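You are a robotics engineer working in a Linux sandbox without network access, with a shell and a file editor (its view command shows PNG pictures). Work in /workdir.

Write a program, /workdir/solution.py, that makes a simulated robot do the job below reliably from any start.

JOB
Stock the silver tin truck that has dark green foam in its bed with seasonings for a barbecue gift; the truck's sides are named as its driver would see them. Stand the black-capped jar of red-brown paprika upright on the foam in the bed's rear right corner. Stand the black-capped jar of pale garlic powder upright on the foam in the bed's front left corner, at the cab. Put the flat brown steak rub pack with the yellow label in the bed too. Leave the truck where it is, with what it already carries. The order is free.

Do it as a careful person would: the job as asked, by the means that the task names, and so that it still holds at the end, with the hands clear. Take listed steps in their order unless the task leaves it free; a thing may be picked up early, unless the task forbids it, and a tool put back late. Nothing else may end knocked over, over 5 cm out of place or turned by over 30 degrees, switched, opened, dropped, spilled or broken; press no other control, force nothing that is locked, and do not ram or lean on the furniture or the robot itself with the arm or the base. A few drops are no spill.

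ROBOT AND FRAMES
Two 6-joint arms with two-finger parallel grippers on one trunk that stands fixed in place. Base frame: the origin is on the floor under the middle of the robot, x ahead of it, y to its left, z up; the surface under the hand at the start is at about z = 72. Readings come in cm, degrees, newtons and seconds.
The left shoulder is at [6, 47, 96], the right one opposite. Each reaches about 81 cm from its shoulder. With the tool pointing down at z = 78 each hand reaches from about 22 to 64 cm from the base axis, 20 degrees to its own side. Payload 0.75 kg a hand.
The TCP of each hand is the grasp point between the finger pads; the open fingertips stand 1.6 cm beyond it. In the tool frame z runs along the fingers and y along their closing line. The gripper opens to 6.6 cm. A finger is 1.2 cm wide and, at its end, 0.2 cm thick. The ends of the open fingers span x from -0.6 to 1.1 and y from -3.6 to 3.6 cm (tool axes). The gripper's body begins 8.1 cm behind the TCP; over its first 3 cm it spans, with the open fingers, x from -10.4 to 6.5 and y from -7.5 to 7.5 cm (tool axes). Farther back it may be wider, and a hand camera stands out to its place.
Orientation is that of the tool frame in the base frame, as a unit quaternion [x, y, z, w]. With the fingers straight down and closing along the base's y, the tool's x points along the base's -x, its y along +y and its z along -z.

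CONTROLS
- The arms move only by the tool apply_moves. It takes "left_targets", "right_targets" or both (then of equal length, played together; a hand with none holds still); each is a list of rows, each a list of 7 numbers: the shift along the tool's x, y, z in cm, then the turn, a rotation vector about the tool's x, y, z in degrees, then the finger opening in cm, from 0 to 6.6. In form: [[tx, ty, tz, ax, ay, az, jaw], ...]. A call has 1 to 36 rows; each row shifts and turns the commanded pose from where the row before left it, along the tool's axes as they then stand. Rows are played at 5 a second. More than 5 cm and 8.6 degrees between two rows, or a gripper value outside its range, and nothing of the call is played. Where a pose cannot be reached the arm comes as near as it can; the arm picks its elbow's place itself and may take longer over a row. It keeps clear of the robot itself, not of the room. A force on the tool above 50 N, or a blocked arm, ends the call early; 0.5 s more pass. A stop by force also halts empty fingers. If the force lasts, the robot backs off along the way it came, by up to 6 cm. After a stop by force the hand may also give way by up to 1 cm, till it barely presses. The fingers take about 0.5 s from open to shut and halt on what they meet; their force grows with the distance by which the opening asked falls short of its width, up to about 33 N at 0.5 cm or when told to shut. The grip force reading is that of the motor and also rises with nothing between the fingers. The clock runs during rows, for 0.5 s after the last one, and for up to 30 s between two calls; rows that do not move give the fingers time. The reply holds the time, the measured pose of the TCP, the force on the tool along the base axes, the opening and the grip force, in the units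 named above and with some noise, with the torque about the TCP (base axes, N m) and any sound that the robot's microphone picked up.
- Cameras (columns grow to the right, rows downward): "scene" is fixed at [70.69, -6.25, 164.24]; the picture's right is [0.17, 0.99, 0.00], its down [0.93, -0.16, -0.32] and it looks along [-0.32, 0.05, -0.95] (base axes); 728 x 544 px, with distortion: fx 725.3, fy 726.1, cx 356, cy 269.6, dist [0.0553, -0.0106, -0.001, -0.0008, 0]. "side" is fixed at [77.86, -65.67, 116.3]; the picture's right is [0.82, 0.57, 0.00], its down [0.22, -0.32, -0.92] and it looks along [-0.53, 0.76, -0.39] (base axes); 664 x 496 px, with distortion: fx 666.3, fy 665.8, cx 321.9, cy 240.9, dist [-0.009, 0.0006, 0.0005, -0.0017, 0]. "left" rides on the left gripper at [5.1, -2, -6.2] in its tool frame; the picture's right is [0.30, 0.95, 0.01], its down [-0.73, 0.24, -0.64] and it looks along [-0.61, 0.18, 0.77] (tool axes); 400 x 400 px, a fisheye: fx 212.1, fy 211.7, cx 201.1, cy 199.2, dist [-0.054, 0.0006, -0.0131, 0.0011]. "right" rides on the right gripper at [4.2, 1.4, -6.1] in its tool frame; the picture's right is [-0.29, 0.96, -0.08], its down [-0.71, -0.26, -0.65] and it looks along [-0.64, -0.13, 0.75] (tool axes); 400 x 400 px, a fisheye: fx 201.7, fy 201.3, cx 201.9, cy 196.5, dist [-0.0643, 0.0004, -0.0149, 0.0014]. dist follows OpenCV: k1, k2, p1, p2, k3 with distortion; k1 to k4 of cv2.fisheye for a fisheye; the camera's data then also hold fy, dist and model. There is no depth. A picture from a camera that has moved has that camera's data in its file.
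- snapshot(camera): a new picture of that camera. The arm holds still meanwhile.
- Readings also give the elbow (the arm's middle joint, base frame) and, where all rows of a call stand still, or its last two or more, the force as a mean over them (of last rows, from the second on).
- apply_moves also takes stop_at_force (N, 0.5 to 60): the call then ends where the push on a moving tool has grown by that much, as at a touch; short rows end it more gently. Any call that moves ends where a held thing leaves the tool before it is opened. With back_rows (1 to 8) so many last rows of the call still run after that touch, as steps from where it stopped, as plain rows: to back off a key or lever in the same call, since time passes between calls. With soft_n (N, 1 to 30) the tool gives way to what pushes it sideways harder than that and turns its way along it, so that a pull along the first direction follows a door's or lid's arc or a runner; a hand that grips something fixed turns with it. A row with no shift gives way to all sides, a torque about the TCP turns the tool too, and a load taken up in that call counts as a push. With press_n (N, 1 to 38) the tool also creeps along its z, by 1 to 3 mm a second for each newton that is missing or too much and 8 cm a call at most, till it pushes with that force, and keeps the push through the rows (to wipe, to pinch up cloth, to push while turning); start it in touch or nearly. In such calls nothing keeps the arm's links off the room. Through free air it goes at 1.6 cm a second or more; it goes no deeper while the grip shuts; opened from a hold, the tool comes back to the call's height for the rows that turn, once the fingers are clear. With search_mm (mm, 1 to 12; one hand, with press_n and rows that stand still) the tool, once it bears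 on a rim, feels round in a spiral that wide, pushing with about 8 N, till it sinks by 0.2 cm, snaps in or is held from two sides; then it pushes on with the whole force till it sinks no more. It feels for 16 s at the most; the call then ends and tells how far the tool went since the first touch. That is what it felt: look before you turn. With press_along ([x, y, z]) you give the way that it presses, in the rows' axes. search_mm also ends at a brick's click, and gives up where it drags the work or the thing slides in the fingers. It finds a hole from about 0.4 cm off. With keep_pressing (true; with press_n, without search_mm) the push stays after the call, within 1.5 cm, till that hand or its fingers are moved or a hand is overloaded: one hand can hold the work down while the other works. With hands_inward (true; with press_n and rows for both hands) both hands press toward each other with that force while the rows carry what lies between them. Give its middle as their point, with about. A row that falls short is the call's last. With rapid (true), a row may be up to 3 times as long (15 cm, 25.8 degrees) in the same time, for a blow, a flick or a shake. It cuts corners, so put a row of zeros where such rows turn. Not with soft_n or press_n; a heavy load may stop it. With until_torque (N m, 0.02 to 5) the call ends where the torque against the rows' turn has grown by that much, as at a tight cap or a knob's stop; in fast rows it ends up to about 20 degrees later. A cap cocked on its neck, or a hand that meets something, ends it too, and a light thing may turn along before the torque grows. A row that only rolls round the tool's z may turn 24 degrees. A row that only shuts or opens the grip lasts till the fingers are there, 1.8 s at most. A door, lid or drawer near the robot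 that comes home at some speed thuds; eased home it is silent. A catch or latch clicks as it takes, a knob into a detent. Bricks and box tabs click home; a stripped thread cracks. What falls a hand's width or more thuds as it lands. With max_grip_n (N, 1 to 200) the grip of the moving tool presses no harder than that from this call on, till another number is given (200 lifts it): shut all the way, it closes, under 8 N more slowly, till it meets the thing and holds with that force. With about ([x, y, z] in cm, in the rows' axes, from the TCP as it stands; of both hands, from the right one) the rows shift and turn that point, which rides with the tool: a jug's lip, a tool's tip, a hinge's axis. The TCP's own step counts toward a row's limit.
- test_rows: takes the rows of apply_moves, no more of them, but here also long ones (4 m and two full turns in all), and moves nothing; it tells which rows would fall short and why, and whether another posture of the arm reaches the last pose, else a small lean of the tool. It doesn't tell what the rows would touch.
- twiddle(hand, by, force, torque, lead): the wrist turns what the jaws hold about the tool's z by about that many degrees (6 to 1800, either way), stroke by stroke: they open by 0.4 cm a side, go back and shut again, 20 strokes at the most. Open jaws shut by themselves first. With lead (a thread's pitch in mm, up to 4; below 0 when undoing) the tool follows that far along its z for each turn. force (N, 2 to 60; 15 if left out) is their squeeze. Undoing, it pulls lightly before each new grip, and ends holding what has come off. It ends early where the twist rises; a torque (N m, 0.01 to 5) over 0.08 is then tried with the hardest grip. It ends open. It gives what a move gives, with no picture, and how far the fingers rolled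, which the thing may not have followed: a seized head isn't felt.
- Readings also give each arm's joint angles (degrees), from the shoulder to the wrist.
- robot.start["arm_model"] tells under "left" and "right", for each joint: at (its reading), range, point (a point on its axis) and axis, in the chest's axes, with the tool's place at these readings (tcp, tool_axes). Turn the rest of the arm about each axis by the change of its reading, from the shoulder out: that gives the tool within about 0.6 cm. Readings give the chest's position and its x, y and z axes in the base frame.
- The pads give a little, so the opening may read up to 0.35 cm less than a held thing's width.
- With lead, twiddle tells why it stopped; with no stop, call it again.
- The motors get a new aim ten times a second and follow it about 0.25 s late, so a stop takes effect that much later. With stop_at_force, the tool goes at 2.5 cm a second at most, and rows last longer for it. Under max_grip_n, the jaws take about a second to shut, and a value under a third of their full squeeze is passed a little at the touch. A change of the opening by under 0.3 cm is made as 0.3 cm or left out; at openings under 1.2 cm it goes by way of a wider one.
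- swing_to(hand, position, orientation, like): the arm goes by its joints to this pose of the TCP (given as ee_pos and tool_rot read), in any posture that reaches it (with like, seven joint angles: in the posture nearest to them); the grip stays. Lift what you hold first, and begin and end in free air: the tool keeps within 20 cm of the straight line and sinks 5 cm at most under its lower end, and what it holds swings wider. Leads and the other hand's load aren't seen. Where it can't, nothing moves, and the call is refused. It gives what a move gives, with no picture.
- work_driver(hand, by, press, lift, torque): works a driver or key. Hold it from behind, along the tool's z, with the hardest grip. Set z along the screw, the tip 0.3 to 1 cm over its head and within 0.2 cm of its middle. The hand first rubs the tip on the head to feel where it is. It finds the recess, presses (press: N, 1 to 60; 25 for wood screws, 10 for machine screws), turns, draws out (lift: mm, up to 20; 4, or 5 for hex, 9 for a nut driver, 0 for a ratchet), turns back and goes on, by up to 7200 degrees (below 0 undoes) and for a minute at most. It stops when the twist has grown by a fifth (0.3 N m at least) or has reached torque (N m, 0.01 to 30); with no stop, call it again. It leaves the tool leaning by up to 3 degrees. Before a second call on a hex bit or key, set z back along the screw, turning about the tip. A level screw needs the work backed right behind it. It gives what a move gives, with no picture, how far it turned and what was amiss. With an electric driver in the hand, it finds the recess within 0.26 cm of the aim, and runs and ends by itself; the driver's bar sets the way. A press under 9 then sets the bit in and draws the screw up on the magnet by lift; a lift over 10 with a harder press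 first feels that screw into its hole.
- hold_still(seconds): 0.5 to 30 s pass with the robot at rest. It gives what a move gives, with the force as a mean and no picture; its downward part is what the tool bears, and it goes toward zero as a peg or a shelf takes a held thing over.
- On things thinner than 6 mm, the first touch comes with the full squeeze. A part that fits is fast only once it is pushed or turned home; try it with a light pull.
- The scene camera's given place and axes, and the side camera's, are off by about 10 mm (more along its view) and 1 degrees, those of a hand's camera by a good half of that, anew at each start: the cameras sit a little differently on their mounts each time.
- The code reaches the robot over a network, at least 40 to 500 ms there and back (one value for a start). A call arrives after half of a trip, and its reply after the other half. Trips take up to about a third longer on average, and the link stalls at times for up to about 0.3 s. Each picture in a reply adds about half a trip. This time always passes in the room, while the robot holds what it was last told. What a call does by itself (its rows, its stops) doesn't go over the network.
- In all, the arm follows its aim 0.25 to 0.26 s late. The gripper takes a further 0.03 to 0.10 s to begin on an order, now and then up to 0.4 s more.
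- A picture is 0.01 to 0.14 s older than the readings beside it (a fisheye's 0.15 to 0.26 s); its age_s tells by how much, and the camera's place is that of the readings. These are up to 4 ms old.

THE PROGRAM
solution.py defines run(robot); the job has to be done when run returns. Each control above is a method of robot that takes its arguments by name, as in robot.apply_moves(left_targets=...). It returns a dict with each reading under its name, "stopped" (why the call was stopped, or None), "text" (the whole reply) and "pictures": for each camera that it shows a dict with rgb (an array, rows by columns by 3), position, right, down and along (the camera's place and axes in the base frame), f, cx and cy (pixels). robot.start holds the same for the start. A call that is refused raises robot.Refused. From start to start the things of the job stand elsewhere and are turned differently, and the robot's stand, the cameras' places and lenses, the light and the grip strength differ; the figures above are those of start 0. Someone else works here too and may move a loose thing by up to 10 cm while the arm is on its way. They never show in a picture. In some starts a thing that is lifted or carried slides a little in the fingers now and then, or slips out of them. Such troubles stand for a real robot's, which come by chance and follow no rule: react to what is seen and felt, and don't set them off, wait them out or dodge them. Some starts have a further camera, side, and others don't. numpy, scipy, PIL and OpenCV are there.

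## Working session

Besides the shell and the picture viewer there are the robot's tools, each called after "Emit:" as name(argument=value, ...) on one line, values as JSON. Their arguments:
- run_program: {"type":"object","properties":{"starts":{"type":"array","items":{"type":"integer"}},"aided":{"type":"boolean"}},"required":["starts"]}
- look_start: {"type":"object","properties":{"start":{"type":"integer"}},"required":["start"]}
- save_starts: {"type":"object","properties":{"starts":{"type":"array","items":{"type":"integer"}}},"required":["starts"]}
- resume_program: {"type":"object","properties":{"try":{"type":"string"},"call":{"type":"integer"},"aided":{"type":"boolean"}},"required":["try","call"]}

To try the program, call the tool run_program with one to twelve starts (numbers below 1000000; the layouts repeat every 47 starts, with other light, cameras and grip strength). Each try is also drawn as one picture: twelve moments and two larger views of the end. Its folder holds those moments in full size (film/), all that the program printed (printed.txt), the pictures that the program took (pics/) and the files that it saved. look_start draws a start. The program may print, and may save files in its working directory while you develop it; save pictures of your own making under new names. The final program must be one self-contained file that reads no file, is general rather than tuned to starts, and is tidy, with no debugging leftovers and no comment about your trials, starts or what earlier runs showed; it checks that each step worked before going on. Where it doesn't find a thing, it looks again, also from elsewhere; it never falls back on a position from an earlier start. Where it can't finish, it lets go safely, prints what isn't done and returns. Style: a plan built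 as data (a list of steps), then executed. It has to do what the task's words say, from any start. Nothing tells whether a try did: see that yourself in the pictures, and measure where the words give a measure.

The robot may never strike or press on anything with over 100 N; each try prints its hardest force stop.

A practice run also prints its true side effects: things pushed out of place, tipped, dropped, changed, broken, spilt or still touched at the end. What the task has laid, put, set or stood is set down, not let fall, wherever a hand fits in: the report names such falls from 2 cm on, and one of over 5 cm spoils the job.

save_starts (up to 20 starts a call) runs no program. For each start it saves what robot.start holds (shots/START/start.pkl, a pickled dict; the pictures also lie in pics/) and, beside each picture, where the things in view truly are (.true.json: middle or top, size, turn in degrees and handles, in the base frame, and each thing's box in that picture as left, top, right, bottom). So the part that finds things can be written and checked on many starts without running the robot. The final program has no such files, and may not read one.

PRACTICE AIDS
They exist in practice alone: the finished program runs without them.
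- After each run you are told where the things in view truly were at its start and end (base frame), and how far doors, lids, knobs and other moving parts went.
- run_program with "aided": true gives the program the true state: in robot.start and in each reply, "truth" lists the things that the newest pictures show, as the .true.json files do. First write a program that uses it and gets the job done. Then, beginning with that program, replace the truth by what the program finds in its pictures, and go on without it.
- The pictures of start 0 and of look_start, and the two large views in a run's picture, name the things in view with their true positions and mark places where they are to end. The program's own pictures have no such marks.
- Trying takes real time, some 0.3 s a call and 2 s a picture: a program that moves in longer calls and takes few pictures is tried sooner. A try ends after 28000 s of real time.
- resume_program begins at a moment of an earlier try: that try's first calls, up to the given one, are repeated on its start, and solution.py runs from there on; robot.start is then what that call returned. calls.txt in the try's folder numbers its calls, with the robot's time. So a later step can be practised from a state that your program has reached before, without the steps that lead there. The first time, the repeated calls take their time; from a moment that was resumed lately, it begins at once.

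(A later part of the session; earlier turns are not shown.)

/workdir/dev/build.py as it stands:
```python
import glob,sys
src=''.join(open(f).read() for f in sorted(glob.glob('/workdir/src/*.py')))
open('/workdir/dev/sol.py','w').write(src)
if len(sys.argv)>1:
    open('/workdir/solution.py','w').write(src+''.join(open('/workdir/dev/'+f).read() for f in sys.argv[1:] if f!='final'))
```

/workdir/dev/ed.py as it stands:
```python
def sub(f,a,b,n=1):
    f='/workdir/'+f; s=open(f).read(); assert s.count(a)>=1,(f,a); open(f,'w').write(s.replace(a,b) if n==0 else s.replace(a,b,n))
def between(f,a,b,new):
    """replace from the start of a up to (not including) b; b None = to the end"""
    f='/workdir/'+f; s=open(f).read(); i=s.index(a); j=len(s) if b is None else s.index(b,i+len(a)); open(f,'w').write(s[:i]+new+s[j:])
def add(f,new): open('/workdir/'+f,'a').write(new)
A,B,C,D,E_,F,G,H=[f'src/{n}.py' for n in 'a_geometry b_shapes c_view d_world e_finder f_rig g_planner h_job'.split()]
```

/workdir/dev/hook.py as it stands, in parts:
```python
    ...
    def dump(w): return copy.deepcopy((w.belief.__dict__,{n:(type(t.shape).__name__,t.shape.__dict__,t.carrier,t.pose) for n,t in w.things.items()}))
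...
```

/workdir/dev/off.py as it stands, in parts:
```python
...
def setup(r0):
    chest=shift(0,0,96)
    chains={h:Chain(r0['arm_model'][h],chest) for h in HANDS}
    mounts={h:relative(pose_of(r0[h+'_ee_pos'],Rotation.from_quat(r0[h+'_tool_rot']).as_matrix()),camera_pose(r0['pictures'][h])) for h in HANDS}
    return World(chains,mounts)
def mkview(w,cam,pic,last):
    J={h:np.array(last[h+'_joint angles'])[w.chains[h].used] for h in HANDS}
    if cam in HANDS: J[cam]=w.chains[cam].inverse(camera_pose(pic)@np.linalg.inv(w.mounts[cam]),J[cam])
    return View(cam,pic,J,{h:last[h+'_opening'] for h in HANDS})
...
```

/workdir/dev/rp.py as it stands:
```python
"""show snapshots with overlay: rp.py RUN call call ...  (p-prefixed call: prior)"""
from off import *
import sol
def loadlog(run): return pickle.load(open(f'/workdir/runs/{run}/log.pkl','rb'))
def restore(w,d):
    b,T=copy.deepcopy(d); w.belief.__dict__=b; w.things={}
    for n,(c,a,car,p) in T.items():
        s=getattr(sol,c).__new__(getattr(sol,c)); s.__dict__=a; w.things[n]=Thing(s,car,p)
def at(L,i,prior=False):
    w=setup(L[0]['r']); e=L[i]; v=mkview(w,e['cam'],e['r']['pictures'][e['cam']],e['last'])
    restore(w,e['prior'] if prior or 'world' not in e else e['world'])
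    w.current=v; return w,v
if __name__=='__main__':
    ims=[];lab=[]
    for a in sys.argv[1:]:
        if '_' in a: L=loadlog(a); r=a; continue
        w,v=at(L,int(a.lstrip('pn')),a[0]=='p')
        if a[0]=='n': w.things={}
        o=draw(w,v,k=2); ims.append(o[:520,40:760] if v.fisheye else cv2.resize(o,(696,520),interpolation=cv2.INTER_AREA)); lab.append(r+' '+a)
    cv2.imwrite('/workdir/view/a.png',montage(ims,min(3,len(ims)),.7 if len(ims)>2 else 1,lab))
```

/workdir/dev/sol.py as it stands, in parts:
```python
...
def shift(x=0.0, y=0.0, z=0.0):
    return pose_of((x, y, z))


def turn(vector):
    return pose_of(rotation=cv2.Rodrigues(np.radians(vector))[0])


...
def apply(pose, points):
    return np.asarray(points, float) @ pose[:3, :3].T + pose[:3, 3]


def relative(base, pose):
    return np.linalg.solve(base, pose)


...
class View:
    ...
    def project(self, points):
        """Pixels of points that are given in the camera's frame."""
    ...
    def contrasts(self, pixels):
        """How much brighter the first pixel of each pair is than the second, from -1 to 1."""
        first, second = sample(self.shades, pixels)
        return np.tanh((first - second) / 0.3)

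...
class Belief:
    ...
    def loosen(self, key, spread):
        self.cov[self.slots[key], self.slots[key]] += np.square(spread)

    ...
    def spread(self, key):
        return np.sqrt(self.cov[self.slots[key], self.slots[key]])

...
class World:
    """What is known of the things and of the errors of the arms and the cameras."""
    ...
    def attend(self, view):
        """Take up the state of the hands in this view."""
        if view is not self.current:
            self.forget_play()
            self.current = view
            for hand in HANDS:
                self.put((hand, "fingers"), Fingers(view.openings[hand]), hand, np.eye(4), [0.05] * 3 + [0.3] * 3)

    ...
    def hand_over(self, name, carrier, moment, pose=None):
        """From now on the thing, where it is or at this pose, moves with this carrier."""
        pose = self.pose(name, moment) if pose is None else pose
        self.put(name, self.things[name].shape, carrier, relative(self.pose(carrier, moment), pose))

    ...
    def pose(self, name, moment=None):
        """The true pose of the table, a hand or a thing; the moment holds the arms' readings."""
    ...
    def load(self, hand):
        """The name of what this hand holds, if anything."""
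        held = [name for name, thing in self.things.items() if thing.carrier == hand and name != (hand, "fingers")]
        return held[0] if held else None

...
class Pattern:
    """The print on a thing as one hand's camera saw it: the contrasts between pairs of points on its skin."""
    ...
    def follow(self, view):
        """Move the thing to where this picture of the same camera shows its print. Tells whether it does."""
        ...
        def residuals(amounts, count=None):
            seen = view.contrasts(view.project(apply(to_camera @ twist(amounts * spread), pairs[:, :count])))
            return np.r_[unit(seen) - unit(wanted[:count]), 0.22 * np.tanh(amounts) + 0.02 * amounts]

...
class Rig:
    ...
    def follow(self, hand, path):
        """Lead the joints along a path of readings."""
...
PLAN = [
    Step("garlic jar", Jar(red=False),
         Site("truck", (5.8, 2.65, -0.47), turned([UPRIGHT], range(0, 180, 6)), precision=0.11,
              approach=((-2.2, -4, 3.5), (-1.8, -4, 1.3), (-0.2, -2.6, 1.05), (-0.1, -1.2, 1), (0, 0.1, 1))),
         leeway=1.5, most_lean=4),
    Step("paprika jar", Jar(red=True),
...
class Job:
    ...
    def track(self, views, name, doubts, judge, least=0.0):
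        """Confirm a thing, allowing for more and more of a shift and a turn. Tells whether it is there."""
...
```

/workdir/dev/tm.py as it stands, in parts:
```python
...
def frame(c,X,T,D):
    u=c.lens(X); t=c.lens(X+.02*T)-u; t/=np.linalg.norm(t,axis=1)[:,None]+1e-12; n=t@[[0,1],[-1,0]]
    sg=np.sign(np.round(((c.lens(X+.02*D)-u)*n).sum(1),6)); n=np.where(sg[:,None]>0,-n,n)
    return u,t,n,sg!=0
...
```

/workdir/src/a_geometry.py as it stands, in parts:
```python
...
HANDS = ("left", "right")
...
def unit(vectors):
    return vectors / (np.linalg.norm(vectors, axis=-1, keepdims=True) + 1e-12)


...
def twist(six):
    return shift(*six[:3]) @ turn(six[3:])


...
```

```bash
cd /workdir/dev && cat > cx.py <<'E'
"""extract all carries (views from the last pick view to the view after release)"""
from rp import *
import glob
out=[]
for run in [r.split('/')[-1] for p in sys.argv[2:] for r in sorted(glob.glob(f'/workdir/runs/{p}*'))]:
    try: L=loadlog(run)
    except Exception: continue
    sn=[i for i,e in enumerate(L) if e['kind']=='snap']; T={}; TT=[]
    for e in L:
        T={**T,**{t['name']:t for t in e['r'].get('truth',[]) if t['name'] in['gift truck bed']+[s.name for s in PLAN]}}; e['T']=T
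    r0=dict(L[0]['r']); r0['pictures']={k:{a:b for a,b in p.items() if a!='rgb'} for k,p in r0['pictures'].items()}
    cur=None
    for l in open(f'/workdir/runs/{run}/out.txt'):
        p=l.split()
        if len(p)<4: continue
        if p[2:4]==['>','pick']: cur=dict(run=run,name=' '.join(p[4:]),js=[],r0=r0,to=None,fault=''); out.append(cur)
        elif cur and p[2]=='FAULT': cur['fault']=p[3]
        elif cur and p[2:4]==['>','let_go']: cur['to']=p[5] if len(p)>5 else None
        elif cur and p[2]=='>' and p[3] in('locate','review'): cur=None
        elif cur and (p[2]=='pat' or p[2]=='trk' and p[3]!='tru'):
            i=max(j for j in sn if j<=int(p[0]) and L[j]['cam']==cur.setdefault('cam',L[int(p[0])].get('cam')))
            if i not in cur['js']: cur['js'].append(i); cur.setdefault('E',[]).append(L[i])
pickle.dump(out,open(sys.argv[1],'wb')); print(collections.Counter((o['to'],o['name']) for o in out))
E
OMP_NUM_THREADS=1 python3 cx.py cx.pkl 014 016 019; cat > c1.py <<'E'
from ex1 import *
import sol
D=pickle.load(open('cx.pkl','rb'))
def err(w,v,n,T):
    b=T['gift truck bed']; t=T[n]; c=apply(np.linalg.inv(shift(*b['top'])@turn(b['yaw']*Z)),t['centre'])
    return apply(relative(w.pose('truck'),w.pose(n,v)),max(t['size'])/2*Z)-c
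def view(w,e): return mkview(w,e['cam'],e['r']['pictures'][e['cam']],e['last'])
if __name__=='__main__':
  for play in eval(sys.argv[1]):
    World.JOINT_PLAY=play; R=[]
    for o in D:
        if o['to']!='truck' or o['name']!='garlic jar' or o['fault'] and o['run']>'019': continue
        w=setup(o['r0']); restore(w,o['E'][3]['world']); J=Job.__new__(Job); J.world=w; n=o['name']; es=[]
        for e in o['E'][4:12]:
            v=view(w,e); w.attend(v); w.belief.loosen(("truck", "pose"), [0.2, 0, 0, 0, 0, 0]); q=J.track([v],'truck',[(.03,.1)],outline_support,.4); es.append(err(w,v,n,e['T']))
        R.append(np.r_[es[0],es[-2],es[-1],q])
        if len(sys.argv)>2: print(o['run'],o['cam'][0],R[-1])
    R=np.array(R); print(play,'\n',R.mean(0),'\n',R.std(0))
E
export OMP_NUM_THREADS=1; python3 c1.py '[[.04,.04,.04,.15,.12,.15]]' v > /tmp/a & python3 c1.py '[[.1,.2,.25,.2,.3,.2],[.3,.5,.6,.5,.6,.5]]' > /tmp/b; wait; cat /tmp/a /tmp/b | sed -E 's/ +/ /g; s/([^0-9])0\./\1./g'
```

```text
Counter({('truck', 'garlic jar'): 19, ('truck', 'paprika jar'): 18, ('truck', 'steak rub pack'): 16, (None, 'paprika jar'): 8, (None, 'steak rub pack'): 8, ('table', 'garlic jar'): 6, (None, 'garlic jar'): 5, ('table', 'steak rub pack'): 4, ('table', 'paprika jar'): 4})
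014_start16 l [-.05 -.17 .1 .03 -.06 .12 -2.91 -1.62 3.16 .89]
014_start19 r [ .14 -.19 .35 .05 -.13 .34 1.23 -1.75 3.92 .65]
014_start2 l [ .09 .01 -.02 .01 .11 -.08 -2.68 -1.43 3.09 .8 ]
014_start32 l [ .06 .02 -.13 -.02 -.04 -.07 -2.86 -.31 3.28 .91]
014_start4 l [-.08 -.04 .12 .04 -.05 .03 -1.83 -.35 3.79 .91]
014_start5 r [-.02 -.02 .09 .16 -.04 .07 .98 -3.04 2.76 .83]
014_start9 l [-.14 -.05 .18 . .02 .08 -2.54 -.34 3.76 .97]
016_start11 l [-.13 . .11 -.18 -.07 .12 -.2 -.12 .15 .84]
016_start114 r [ .02 -.02 -.11 .02 -.09 -.09 .13 -.11 -.06 .88]
016_start17 l [-.11 -.06 -.03 -.01 -.03 -.02 -.02 -.1 -.04 .72]
016_start21 l [ .03 -.09 -.15 .04 -.04 -.09 .01 -.16 -.07 .76]
016_start27 l [-.03 .07 .29 -.02 -.05 .27 -.1 -.02 .26 .88]
016_start6 l [-.06 . .05 -.09 .03 .02 .02 -. .03 .85]
019_start11 l [-.1 -.04 .17 -.19 -.06 .14 -.09 -.05 .17 .84]
019_start26 r [ .14 -.09 .02 .05 -.06 .03 -.02 -. .03 .88]
019_start3 l [ .07 .06 -.02 .04 -.02 -.03 -.08 .03 -.05 .74]
019_start7 l [-.11 -.04 .15 -.13 -.08 .09 -.19 -.09 .13 .79]
[.04, .04, .04, .15, .12, .15] 
 [-.02 -.04 .07 -.01 -.04 .05 -.66 -.56 1.43 .83] 
 [.09 .07 .14 .09 .05 .12 1.3 .84 1.67 .08]
[.1, .2, .25, .2, .3, .2] 
 [-.02 -.04 .07 -.01 -.03 .05 -.65 -.55 1.43 .83] 
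 [.09 .07 .13 .08 .05 .12 1.31 .84 1.67 .07]
[.3, .5, .6, .5, .6, .5] 
 [-.01 -.04 .07 -.01 -.02 .05 -.65 -.54 1.43 .85] 
 [.09 .07 .13 .09 .06 .12 1.3 .85 1.67 .06]
```

```bash
cd /workdir/dev && cat > e.py <<'E'
from ed import *
between(D,'        def residuals(amounts, count=None):',None,'''        def project(moves, points):
            turns = to_camera[:3, :3] @ Rotation.from_rotvec((moves * spread)[:, 3:], degrees=True).as_matrix()
            moved = points[:, None] @ turns.transpose(0, 2, 1) + apply(to_camera, (moves * spread)[:, None, :3])
            return view.project(moved.astype(np.float32))

        def agreement(moves, count=None):
            batches = np.array_split(moves, len(moves) // 500 + 1)
            seen = np.vstack([view.contrasts(project(batch, pairs[:, :count])) for batch in batches])
            return unit(seen) @ unit(wanted[:count]) - 0.012 * np.log1p(4 * moves ** 2).sum(1)

        rest = np.zeros((1, 6))
        rates = (project(np.eye(6), pairs) - project(rest, pairs))[0].reshape(6, -1) / np.sqrt(len(wanted))
        axes, motions, _ = np.linalg.svd(rates, full_matrices=False)
        moves = world.random.normal(size=(NG, 6)) * np.linspace(0, 2, NG)[:, None]
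        moves[NG // 4:, :3] -= np.outer(world.random.uniform(0, 7, 3 * NG // 4), frame[2, :3] * spread[2] / spread[:3])
        for count, kept, jitter in ((120, 300, 0.8), (250, 80, 0.6), (400, 25, 0.4), (800, 12, 0.25), (1600, 8, 0.15)):
            best = moves[np.argsort(-agreement(moves, count))[:kept]]
            steps = world.random.normal(size=(20,) + best.shape) * np.minimum(jitter / motions, 0.7)
            moves = np.vstack([best, *(best + steps @ axes.T)])
        moves = np.vstack([rest, moves])
        scores = agreement(moves) - 0.06 * moves.any(1)
        self.dbg = scores[0], scores[1:].max(), moves[1 + np.argmax(scores[1:])] * spread
        if found := scores.max() > 0.4:
            move = twist(moves[np.argmax(scores)] * spread)
            world.hand_over(self.name, carrier, view, frame @ move @ relative(frame, pose))
        return found
NG = 30000
''')
E
python3 e.py; python3 build.py; cat > c2.py <<'E'
from c1 import *
k=int(sys.argv[1]); flt=sys.argv[2] if len(sys.argv)>2 else 'True'
for o in [o for o in D if eval(flt)][k::2]:
    if len(o['js'])<5: continue
    w=setup(o['r0']); restore(w,o['E'][3]['world']); J=Job.__new__(Job); J.world=w; n=o['name']; out=[]
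    if w.things[n].carrier not in HANDS: continue
    v=view(w,o['E'][3]); w.current=v; P=Pattern(w,v,n); t=time.time()
    for j,e in list(zip(o['js'],o['E']))[4:9]:
        if e['prior'][1][n][2] not in HANDS: break
        v=view(w,e); w.attend(v); P.dbg=0,0,np.zeros(6); ok=P.follow(v); d=P.dbg
        w.belief.loosen(("truck", "pose"), [0.2, 0, 0, 0, 0, 0]); q=J.track([v],'truck',[(.03,.1)],outline_support,.55)
        out.append(f'{d[0]:.2f}'+(f'/{d[1]:.2f}@{j}{d[2].round(1)}err{err(w,v,n,e["T"]).round(1)}' if d[1]>d[0] or not ok else '')+('' if ok else 'LOST'))
        if not ok: break
        P=Pattern(w,v,n)
    print(o['run'][1:].replace('start',''),n[:3],o['fault'],'lying'*(o['E'][0]['T'][n]['tilt']>45),*out,flush=True)
print(time.time()-t)
E
export OMP_NUM_THREADS=1; python3 c2.py 0 > /tmp/a & python3 c2.py 1 > /tmp/b; wait; cat /tmp/a /tmp/b | sort -k2 | sed -E 's/ +/ /g; s/([^0-9])0\./\1./g'
```

```text
3.3279166221618652
3.3418920040130615
14_16 gar .63 .69 .90 .95 .94
19_7 gar .77 .77 .91 .93 .96
14_19 gar .80 .85 .73 .93 .92
16_6 gar .81 .84 .92 .92 .95
14_32 gar .81 .87 .96 .97 .97
14_4 gar .84 .79 .93 .94 .92
16_11 gar .85 .93 .98 .98 .98
16_114 gar .85 .95 .94 .77 .87
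14_5 gar .86 .89 .86 .98 .97
19_26 gar .86 .95 .93 .80 .85
14_9 gar .88 .89 .96 .97 .97
19_3 gar .89 .91 .93 .94 .93
16_17 gar .90 .92 .96 .95 .97
19_11 gar .91 .93 .97 .96 .97
19_26 gar .91 .98 .99 .94
14_19 gar .92 .98 .98 .81/.92@93[-. . -. -.1 1.4 -. ]err[ .1 -. .2]
14_2 gar .94 .93 .96 .98 .98
16_6 gar lying .41 .85 .89 .91
16_11 gar lying .53 .95 .79 .89
19_7 gar lying .76 .96 .98 .96
16_114 gar low .94 .94 .83/.89@91[-. -. -. .2 .7 .1]err[ .1 -. -.1]
16_21 gar moved .90 .93 .95 .94 .95
19_24 gar slide .18/.65@98[ .9 . 2.3 -.3 .2 -6.6]err[ . -. -.1] .93 .95 .93 .96
16_27 gar slide .59 .82 .83 .81 .90
19_13 gar slide .63/.70@87[-.1 -. -. . .3 -.3]err[-.1 -.2 -. ] .89 .94 .94 .96
14_16 pap .56 .91 .95 .96
14_9 pap .69 .95 .96 .92
16_11 pap .70 .86 .95 .89
19_11 pap .72 .88 .93 .91
14_4 pap .75 .96 .98 .98
14_5 pap .78 .91 .96 .82/.88@128[-. . -.1 .1 1.2 . ]err[ .3 -.1 .1]
14_2 pap .78 .96 .98 .98
16_27 pap .79 .96 .98 .97
19_3 pap .84 .94 .98 .92
14_32 pap .85 .94 .98 .92
14_9 pap .87 .98 .98 .93
14_19 pap .92 .97 .99 .76/.91@154[ . -. -.1 .1 .7 -.2]err[ .2 -.1 . ]
19_11 pap .93 .98 .98 .95
16_11 pap .93 .98 .99 .93
19_13 pap lying .24/.31@195[-1.9 . .5 -.3 4.8 -.5]err[-.1 .1 . ]LOST
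19_7 pap lying .71 .93 .97 .91
19_13 pap lying .90 .97 .97 .94
16_21 pap moved .79 .95 .98 .98
16_17 pap moved .85 .94 .98 .98
19_26 pap slide .08/.61@193[ .3 . .7 . . -.2]err[ .1 -.1 -.1] .91 .95 .89
19_24 pap slide .11/.61@143[ .7 . 1.1 -.1 .2 -.4]err[ .1 .2 -.1] .94 .98 .96
16_114 pap slide .90 .98 .99 .99
19_11 ste .11/.52@188[ 2.4 -. 3.3 -.2 -10.9 1.4]err[ .2 .4 -.7] .83 .00/.71@199[ .2 . .1 -.1 2. -.4]err[ .1 .4 -.7] .86/.89@201[-. -. -.1 -.5 .7 .1]err[ . .5 -.7] .15/.30@210[-.2 -. -.1 -.2 1.4 5.5]err[ .7 1. -1. ]LOST
14_19 ste .14/.65@174[ .1 . .5 .1 -1.2 -.1]err[ .2 -.2 .2] .77 .90 .85/.88@181[-. . -. .4 .6 -.1]err[ .1 -.2 .2]
14_32 ste .27/.13@150[ 1.2 -. 3. .9 -2.2 1.2]err[-.1 -.1 -. ]LOST
16_17 ste .50 .93 .95 .97
16_6 ste .54 .87 .93 .95
14_32 ste .54 .96 .98 .97
14_2 ste .57 .92 .97 .96
16_21 ste .64 .62 .90 .72/.82@211[ . -. -.1 -.1 .9 -.1]err[-.1 -.1 .1]
14_4 ste .76 .95 .96 .97
14_5 ste .77 .87 .96 .95
19_3 ste .80 -.01/.81@161[ .2 -. .2 -.3 -1.4 .3]err[.1 . . ] .96 .96
14_9 ste .80 .96 .96 .78/.88@185[-. . -.1 -.3 .6 -. ]err[-. .1 -. ]
14_16 ste .85 .96 .98 .97
19_7 ste .91 .95 .96 .97
16_27 ste lying .84 .90 .92 .91
19_7 ste lying .86 .96 .96 .95
16_11 ste lying .90 .98 .97 .96
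19_24 ste slide -.04/.57@195[ 1. -. .7 -.5 -1.2 1.7]err[ .1 .2 -.3] .90 .93 .93
19_26 ste slide -.18/.38@231[ .1 -. 3.4 .5 -18.1 -.8]err[-.2 .4 .3]LOST
19_13 ste slide .07/.60@317[ 1. -. .4 -.9 -9.5 .2]err[ .2 . -. ] .13/.24@327[-.1 -.1 -. .5 -.3 -1. ]err[-. .6 -.4]LOST
16_114 ste slide .66 .94 .94 .97
```

```bash
cd /workdir; wc -l src/*.py; cat src/h_job.py
```

```text
  166 src/a_geometry.py
  244 src/b_shapes.py
   99 src/c_view.py
  356 src/d_world.py
  112 src/e_finder.py
  121 src/f_rig.py
  155 src/g_planner.py
  367 src/h_job.py
 1620 total


# ---------------------------------------------------------------- the job

def turned(postures, yaws):
    """These postures, either way round, in each of these directions."""
    return [turn(yaw * Z) @ posture @ turn(flip * Z) for yaw in yaws for posture in postures for flip in (0, 180)]


@dataclass
class Site:
    """A place on the truck or the table, in its frame."""
    carrier: str
    place: tuple
    stances: list                       # the poses that a thing may have there
    precision: float
    approach: tuple = ((0, 0, 3.5),)    # where the thing passes on its way, relative to the place


@dataclass
class Step:
    """Stand a thing on a site."""
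    name: str
    shape: Shape
    site: Site
    leeway: float       # how far from the place it may end
    most_lean: float


# The jars go into the hollows in the foam. The garlic jar comes in low and from the side,
# so that it eases the paper shreds next to its hollow aside instead of landing on them.
PLAN = [
    Step("garlic jar", Jar(red=False),
         Site("truck", (5.8, 2.65, -0.47), turned([UPRIGHT], range(0, 180, 6)), precision=0.11,
              approach=((-2.2, -4, 3.5), (-1.8, -4, 1.3), (-0.2, -2.6, 1.05), (-0.1, -1.2, 1), (0, 0.1, 1))),
         leeway=1.5, most_lean=4),
    Step("paprika jar", Jar(red=True),
         Site("truck", (-5.25, -2.42, -0.3), turned([UPRIGHT], range(0, 180, 6)), precision=0.2),
         leeway=1.5, most_lean=6),
    Step("steak rub pack", Pack(),
         Site("truck", (2.4, -2.3, 0), turned([UPRIGHT], range(60, 121, 10))
              + turned(Pack.postures[1:], (82, 90, 98, 262, 270, 278)), precision=0.3),
         leeway=12, most_lean=180),
]
ATTEMPTS = 10
TRUCK_VIEWS = [(0, 20, 30), (-35, 30, 23), (0, 38, 23), (40, 30, 22), (10, 10, 23)]    # swing, tilt, reach
LOOKOUTS = [(38, 28), (38, -22), (33, 2), (30, -12), (50, -35), (50, 35), (28, -38), (28, 38), (55, 5), (55, -12)]


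class Job:
    def __init__(self, robot):
        self.rig = Rig(robot)
        self.world = self.rig.world
        self.views = []         # pictures that show things where they now are
        self.sure = set()       # things whose place is known
        self.approved = set()   # things seen in their places since anything was last moved
        self.pattern = None     # of the thing that was picked last
        self.attempts = collections.Counter()

    # Moving and looking

    def travel(self, hand, target):
        """Up, across and down."""
        rig = self.rig
        for pose in overpass(self.world, hand, rig.tool(hand), target, rig.openings[hand]) + [target]:
            if not np.allclose(relative(pose, rig.tool(hand)), np.eye(4), atol=[0.05, 0.05, 0.05, 1]):
                rig.move(hand, pose, 1.6 if self.world.load(hand) else 2.5)

    def lift(self, hand, rise):
        self.rig.move(hand, raised(self.rig.chains[hand], self.rig.tool(hand), rise), 0.6)

    def park(self, *hands):
        for hand in hands:
            side = 1 if hand == "left" else -1
            target = tool_pose((40, 46 * side, 102), -50 * side, 12)
            if distance(self.rig.tool(hand), target) > 7:
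                self.travel(hand, target)

    def go(self, hand, target):
        self.park(*(other for other in HANDS if other != hand))
        self.travel(hand, target)

    def look_at(self, point, swing, tilt, reach, hand=None, name=None):
        hand = hand or HANDS[int(point[1] < 0)]
        self.go(hand, vantage(self.world, hand, np.array(point), swing, tilt, reach, name))
        self.views.append(self.rig.snapshot(hand))
        return self.views[-1]

    def look_afresh(self):
        self.park(*HANDS)
        self.views = [self.rig.snapshot(camera) for camera in ("scene", *HANDS)]

    def look_further(self, count):
        x, y = LOOKOUTS[count % len(LOOKOUTS)]
        self.look_at((x, y, self.world.table_height() + 4), -30 * np.sign(y), 20, 30)

    # Finding things

    def survey(self):
        """Find the truck, and calibrate both arms and all cameras on it."""
        def agreement(view):
            return find_truck(self.world, view) and all(self.calibrate(hand) for hand in HANDS)

        self.look_afresh()
        for count in range(len(LOOKOUTS)):
            if self.world.best_of(agreement, [self.views[-1 if count else 0]]):
                self.sure.add("truck")
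                for other in range(3):
                    self.look_further(other)
                return
            self.look_further(-1 - count)
        raise Setback("the truck was not found")

    def calibrate(self, hand):
        middle = apply(self.world.pose("truck"), (2, 0, 1))
        return self.world.calibrate([self.look_at(middle, *wishes, hand) for wishes in TRUCK_VIEWS])

    def follow_truck(self, view):
        """Check, in this view or else by the other cameras, where the truck is: it rolls at the lightest touch."""
        self.world.belief.loosen(("truck", "pose"), [0.2, 0, 0, 0, 0, 0])
        others = (self.rig.snapshot(camera) for camera in ("scene", *HANDS) if camera != view.camera)
        if not any(self.track([shot], "truck", [(0.03, 0.1), (0.5, 2), (2, 6)], outline_support, 0.55)
                   for shot in itertools.chain([view], others)):
            self.sure.discard("truck")
            raise Setback("the truck is no longer where it was")

    def track(self, views, name, doubts, judge, least=0.0):
        """Confirm a thing, allowing for more and more of a shift and a turn. Tells whether it is there."""
        def support(option):
            (rank, doubt), order = option
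            self.world.doubt(name, *doubt)
            return judge(self.world, order, name) * 0.88 ** rank

        self.world.attend(views[-1])
        return self.world.best_of(support, itertools.product(enumerate(doubts), itertools.permutations(views)), least)

    def has_stayed(self, view, name):
        """Whether a thing is still where it was. If so, the view adds to what is known of it."""
        def is_near(pose):
            seen = self.track([view], name, [(0.1, 1), (0.8, 10), (2.5, 20)], outline_support)
            return seen and np.linalg.norm(apply(self.world.pose(name) - pose, 6 * Z)) < 0.8

        return self.world.best_of(is_near, [self.world.pose(name)])

    def inspect(self, name, swing=0):
        """Look closely from two sides at where a thing should be. Tells whether it is there."""
        middle = apply(self.world.pose(name), 4.5 * Z)
        views = [self.look_at(middle, swing + side, 30, 19, name=name) for side in (35, -35)]
        if not in_bed(self.world, middle):
            return self.track(views, name, [(0, 0), (1, 20)], confirm, self.world.things[name].shape.least_support)
        self.follow_truck(views[-1])
        return self.track(views, name, [(0.1, 2, 0.1, 1), (1, 20, 0.3, 6)], confirm, 0.25)

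    def locate(self, step):
        """Find a thing in the pictures at hand, or else in more and more new ones."""
        world, name = self.world, step.name
        refuted = [world.pose(other) for other in self.sure - {"truck"}]
        if self.attempts[name]:
            self.look_afresh()
        if name in world.things:
            for swing in (30, -30):
                self.look_at((*world.pose(name)[:2, 3], world.table_height() + 4), swing, 20, 30)
        for count in range(len(LOOKOUTS)):
            before, table = world.belief, world.pose("table")
            if find(world, self.views, name, step.shape, refuted):
                guess, world.belief = table @ world.hold(name), before    # only the close views are fit to measure it
                suppose(world, name, step.shape, guess, 0.4)
                if self.inspect(name, (0, 30, -30)[count % 3]):
                    self.sure.add(name)
                    return
                refuted += [guess] * (count % 2)
                del world.things[name]
            self.look_further(count + 3)
        raise Setback(f"the {name} was not found")

    # Handling things

    def pick(self, step, grip):
        world, rig, name, hand = self.world, self.rig, step.name, grip.hand
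        self.go(hand, raised(rig.chains[hand], world.pose(name) @ grip.pose, 7))
        rig.set_jaws(hand, grip.opening)
        self.sure.discard(name)
        for rise in (4.5, 0, 0):
            view = rig.snapshot(hand)
            if not self.has_stayed(view, name) and self.attempts[name] < 5:
                raise Setback(f"the {name} is no longer where it was")
            self.pattern = Pattern(world, view, name)
            rig.settle(hand, raised(rig.chains[hand], world.pose(name) @ grip.pose, rise))
        world.hand_over(name, hand, rig)
        rig.set_jaws(hand, 0, rows=6, max_grip_n=GENTLE_GRIP)
        if abs(rig.openings[hand] - grip.width) > 0.7:
            self.let_go(hand)
            raise Setback(f"the fingers missed the {name}")
        rig.set_jaws(hand, 0, rows=2, max_grip_n=FULL_GRIP)
        self.lift(hand, 2)
        self.pattern = Pattern(world, self.watch(hand), name)

    def watch(self, hand, carrier="table"):
        """Check that the hand still holds its load, and see how, and where the truck is if it goes there."""
        name, view = self.world.load(hand), self.rig.snapshot(hand)
        if not self.rig.holds(hand):
            raise Setback(f"the {name} has slipped out of the fingers")
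        if not self.pattern.follow(view):
            self.track([view], name, [(0.03, 0.3), (0.8, 8, 0.03, 1), (0.8, 30, 0.03, 1)], confirm, 0.3)
        if carrier == "truck":
            self.follow_truck(view)
        return view

    def put_down(self, hand, sites):
        """Put the load on the first of these sites that the grip allows."""
        world, rig, name = self.world, self.rig, self.world.load(hand)
        for site in sites:
            cost, index = cheapest_hold(world, hand, name, self.poses_on(site), np.linalg.inv(world.hold(name)),
                                        rig.openings[hand] + 0.3, -0.15)
            if cost < np.inf:
                break
        else:
            raise Setback(f"the {name} cannot be put there with this grip")
        sole, depth = np.linalg.inv(site.stances[index])[:3, 3], -site.place[2]

        def tool_for(offset):
            offset = world.pose(site.carrier)[:3, :3] @ offset
            return shift(*offset) @ self.poses_on(site)[index] @ np.linalg.inv(world.hold(name))

        def miss():
            return apply(world.pose(name, rig) - self.poses_on(site)[index], sole)

        def bring_to(offset, tolerance):
            self.watch(hand, site.carrier)
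            rig.settle(hand, tool_for(offset), apply(world.hold(name), sole), tolerance, 0.5)

        self.go(hand, raised(rig.chains[hand], tool_for(site.approach[0]), 4.5))
        for offset in site.approach:
            bring_to(offset, 0.25)
        for _ in range(5):
            bring_to((depth + 1.4) * Z, 0.4)
            bring_to((depth + 0.5) * Z, site.precision)
            rig.move(hand, shift(*-miss() - 0.5 * Z) @ rig.tool(hand), 0.25)
            self.watch(hand, site.carrier)
            if np.all(np.abs(miss()[:2]) < site.precision + 0.35) and miss()[2] < site.precision + 0.2:
                break
        if miss()[2] > 0.9 and site.carrier == "truck":
            raise Setback(f"something keeps the {name} off the foam")
        self.let_go(hand, site.carrier)
        view = rig.snapshot(hand)
        if site.carrier == "truck":
            self.follow_truck(view)
        if not self.pattern.follow(view) and not self.inspect(name):
            raise Setback(f"the {name} did not stay where it was put")
        if site.carrier == "table":
            drift = (apply(world.pose(name), sole) - site.place)[:2]
            suppose(world, name, world.things[name].shape, shift(*drift) @ self.poses_on(site)[index], 0.2)
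        self.sure.add(name)

    def let_go(self, hand, carrier="table"):
        """Open the fingers as far as there is room, and draw them back."""
        world, rig, name = self.world, self.rig, self.world.load(hand)
        if name:
            world.hand_over(name, carrier, rig)
        openings = np.minimum(OPEN, rig.openings[hand] + np.array([2.4, 1.7, 1.1]))
        roomy = [opening for opening in openings if clearances(world, hand, [rig.tool(hand)], opening, name)[0] > 0]
        rig.set_jaws(hand, max(roomy, default=openings[-1]))
        self.lift(hand, 4.5)
        rig.set_jaws(hand, OPEN, rows=1)

    def poses_on(self, site):
        foot = self.world.pose(site.carrier) @ shift(*site.place * self.world.scale(site.carrier))
        return foot @ np.array(site.stances)

    def bare_sites(self, name):
        """Sites on the table: for standing a thing up, and for laying a fallen one so that it can be stood up."""
        world, pose = self.world, self.world.pose(name, self.rig)
        spot = bare_spot(world, self.views, name) * (1, 1, 0)
        yield Site("table", spot, turned([UPRIGHT], range(0, 180, 15)), precision=0.5)
        if lean(pose) > 45:
            posture = world.things[name].shape.fallen(bearing(pose[2, 1::-1]))
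            yield Site("table", spot, turned([posture], (70, 90, 110)), precision=0.5)

    def stock(self, step):
        """Take a thing to its site, or else put it where it can be taken better."""
        world, name = self.world, step.name
        most_cost = best_grip(world, name, self.poses_on(step.site), reach_thing=False).cost + 3.5
        for site in [step.site, *self.bare_sites(name)]:
            grip = best_grip(world, name, self.poses_on(site))
            if grip.cost < (most_cost if site is step.site else np.inf):
                self.pick(step, grip)
                return self.put_down(grip.hand, [site])
        self.sure.discard(name)
        raise Setback(f"no hand can take the {name}")

    def free_hands(self):
        """After a setback: stand aside what a hand still holds, and open an empty one."""
        for hand in HANDS:
            if self.rig.jaws[hand] < OPEN:
                self.rig.set_jaws(hand, self.rig.jaws[hand])
                if self.world.load(hand) and self.rig.holds(hand):
                    self.put_down(hand, self.bare_sites(self.world.load(hand)))
                else:
                    self.let_go(hand)

    def withdraw(self, hand):
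        """Lower what the hand may still hold onto whatever is below, let go, and move out of the way."""
        if self.rig.holds(hand):
            tools = [shift(z=-drop) @ self.rig.tool(hand) for drop in np.arange(0, 50, 0.3)]
            touches = clearances(self.world, hand, tools, self.rig.openings[hand])[0] < 0
            self.rig.move(hand, tools[np.argmax(touches)], 0.5)
        if self.rig.jaws[hand] < OPEN:
            self.let_go(hand)
        self.park(hand)

    # The plan

    def is_done(self, step):
        """Whether a thing is known to be in its place. A slight lean matters less the more often it was mended."""
        if not self.sure >= {step.name, "truck"}:
            return False
        pose = self.world.pose(step.name)
        miss = relative(self.world.placement("truck"), pose)[:3, 3] - step.site.place
        return (in_bed(self.world, apply(pose, 4 * Z)) and np.linalg.norm(miss) < step.leeway
                and lean(pose) < step.most_lean + 0.6 * self.attempts[step.name])

    def review(self, step):
        """Look again at a thing that has been put in its place, and from other sides if that leaves a doubt."""
        def is_in_place(swing):
            return self.inspect(step.name, swing) and self.is_done(step)

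        if not any(self.world.best_of(is_in_place, [swing]) for swing in (0, 50, -50)):
            self.sure.discard(step.name)
            raise Setback(f"the {step.name} is no longer as it was put")
        self.approved.add(step.name)

    def advance(self, step):
        """Do the next thing that this step needs."""
        self.free_hands()
        if "truck" not in self.sure:
            self.survey()
        elif step.name not in self.sure:
            self.locate(step)
        elif not self.is_done(step):
            self.attempts[step.name] += 1
            self.approved.clear()
            self.stock(step)
        else:
            self.review(step)

    def execute(self, plan):
        """First find all things, then take them to their places, then review them."""
        while steps := [s for s in plan if s.name not in self.approved and self.attempts[s.name] < ATTEMPTS]:
            unsure = [step for step in steps if step.name not in self.sure]
            step = unsure[-1] if unsure else min(steps, key=self.is_done)
            try:
                self.advance(step)
            except Setback as setback:
                self.attempts[step.name] += 1
                print(f"Setback: {setback}.")
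        for hand in HANDS:
            try:
                self.withdraw(hand)
            except Setback as setback:
                print(f"Not done: the {hand} hand is not clear, as {setback}.")
        for step in plan:
            if not self.is_done(step):
                print(f"Not done: the {step.name} is not in its place.")


def run(robot):
    Job(robot).execute(PLAN)
```

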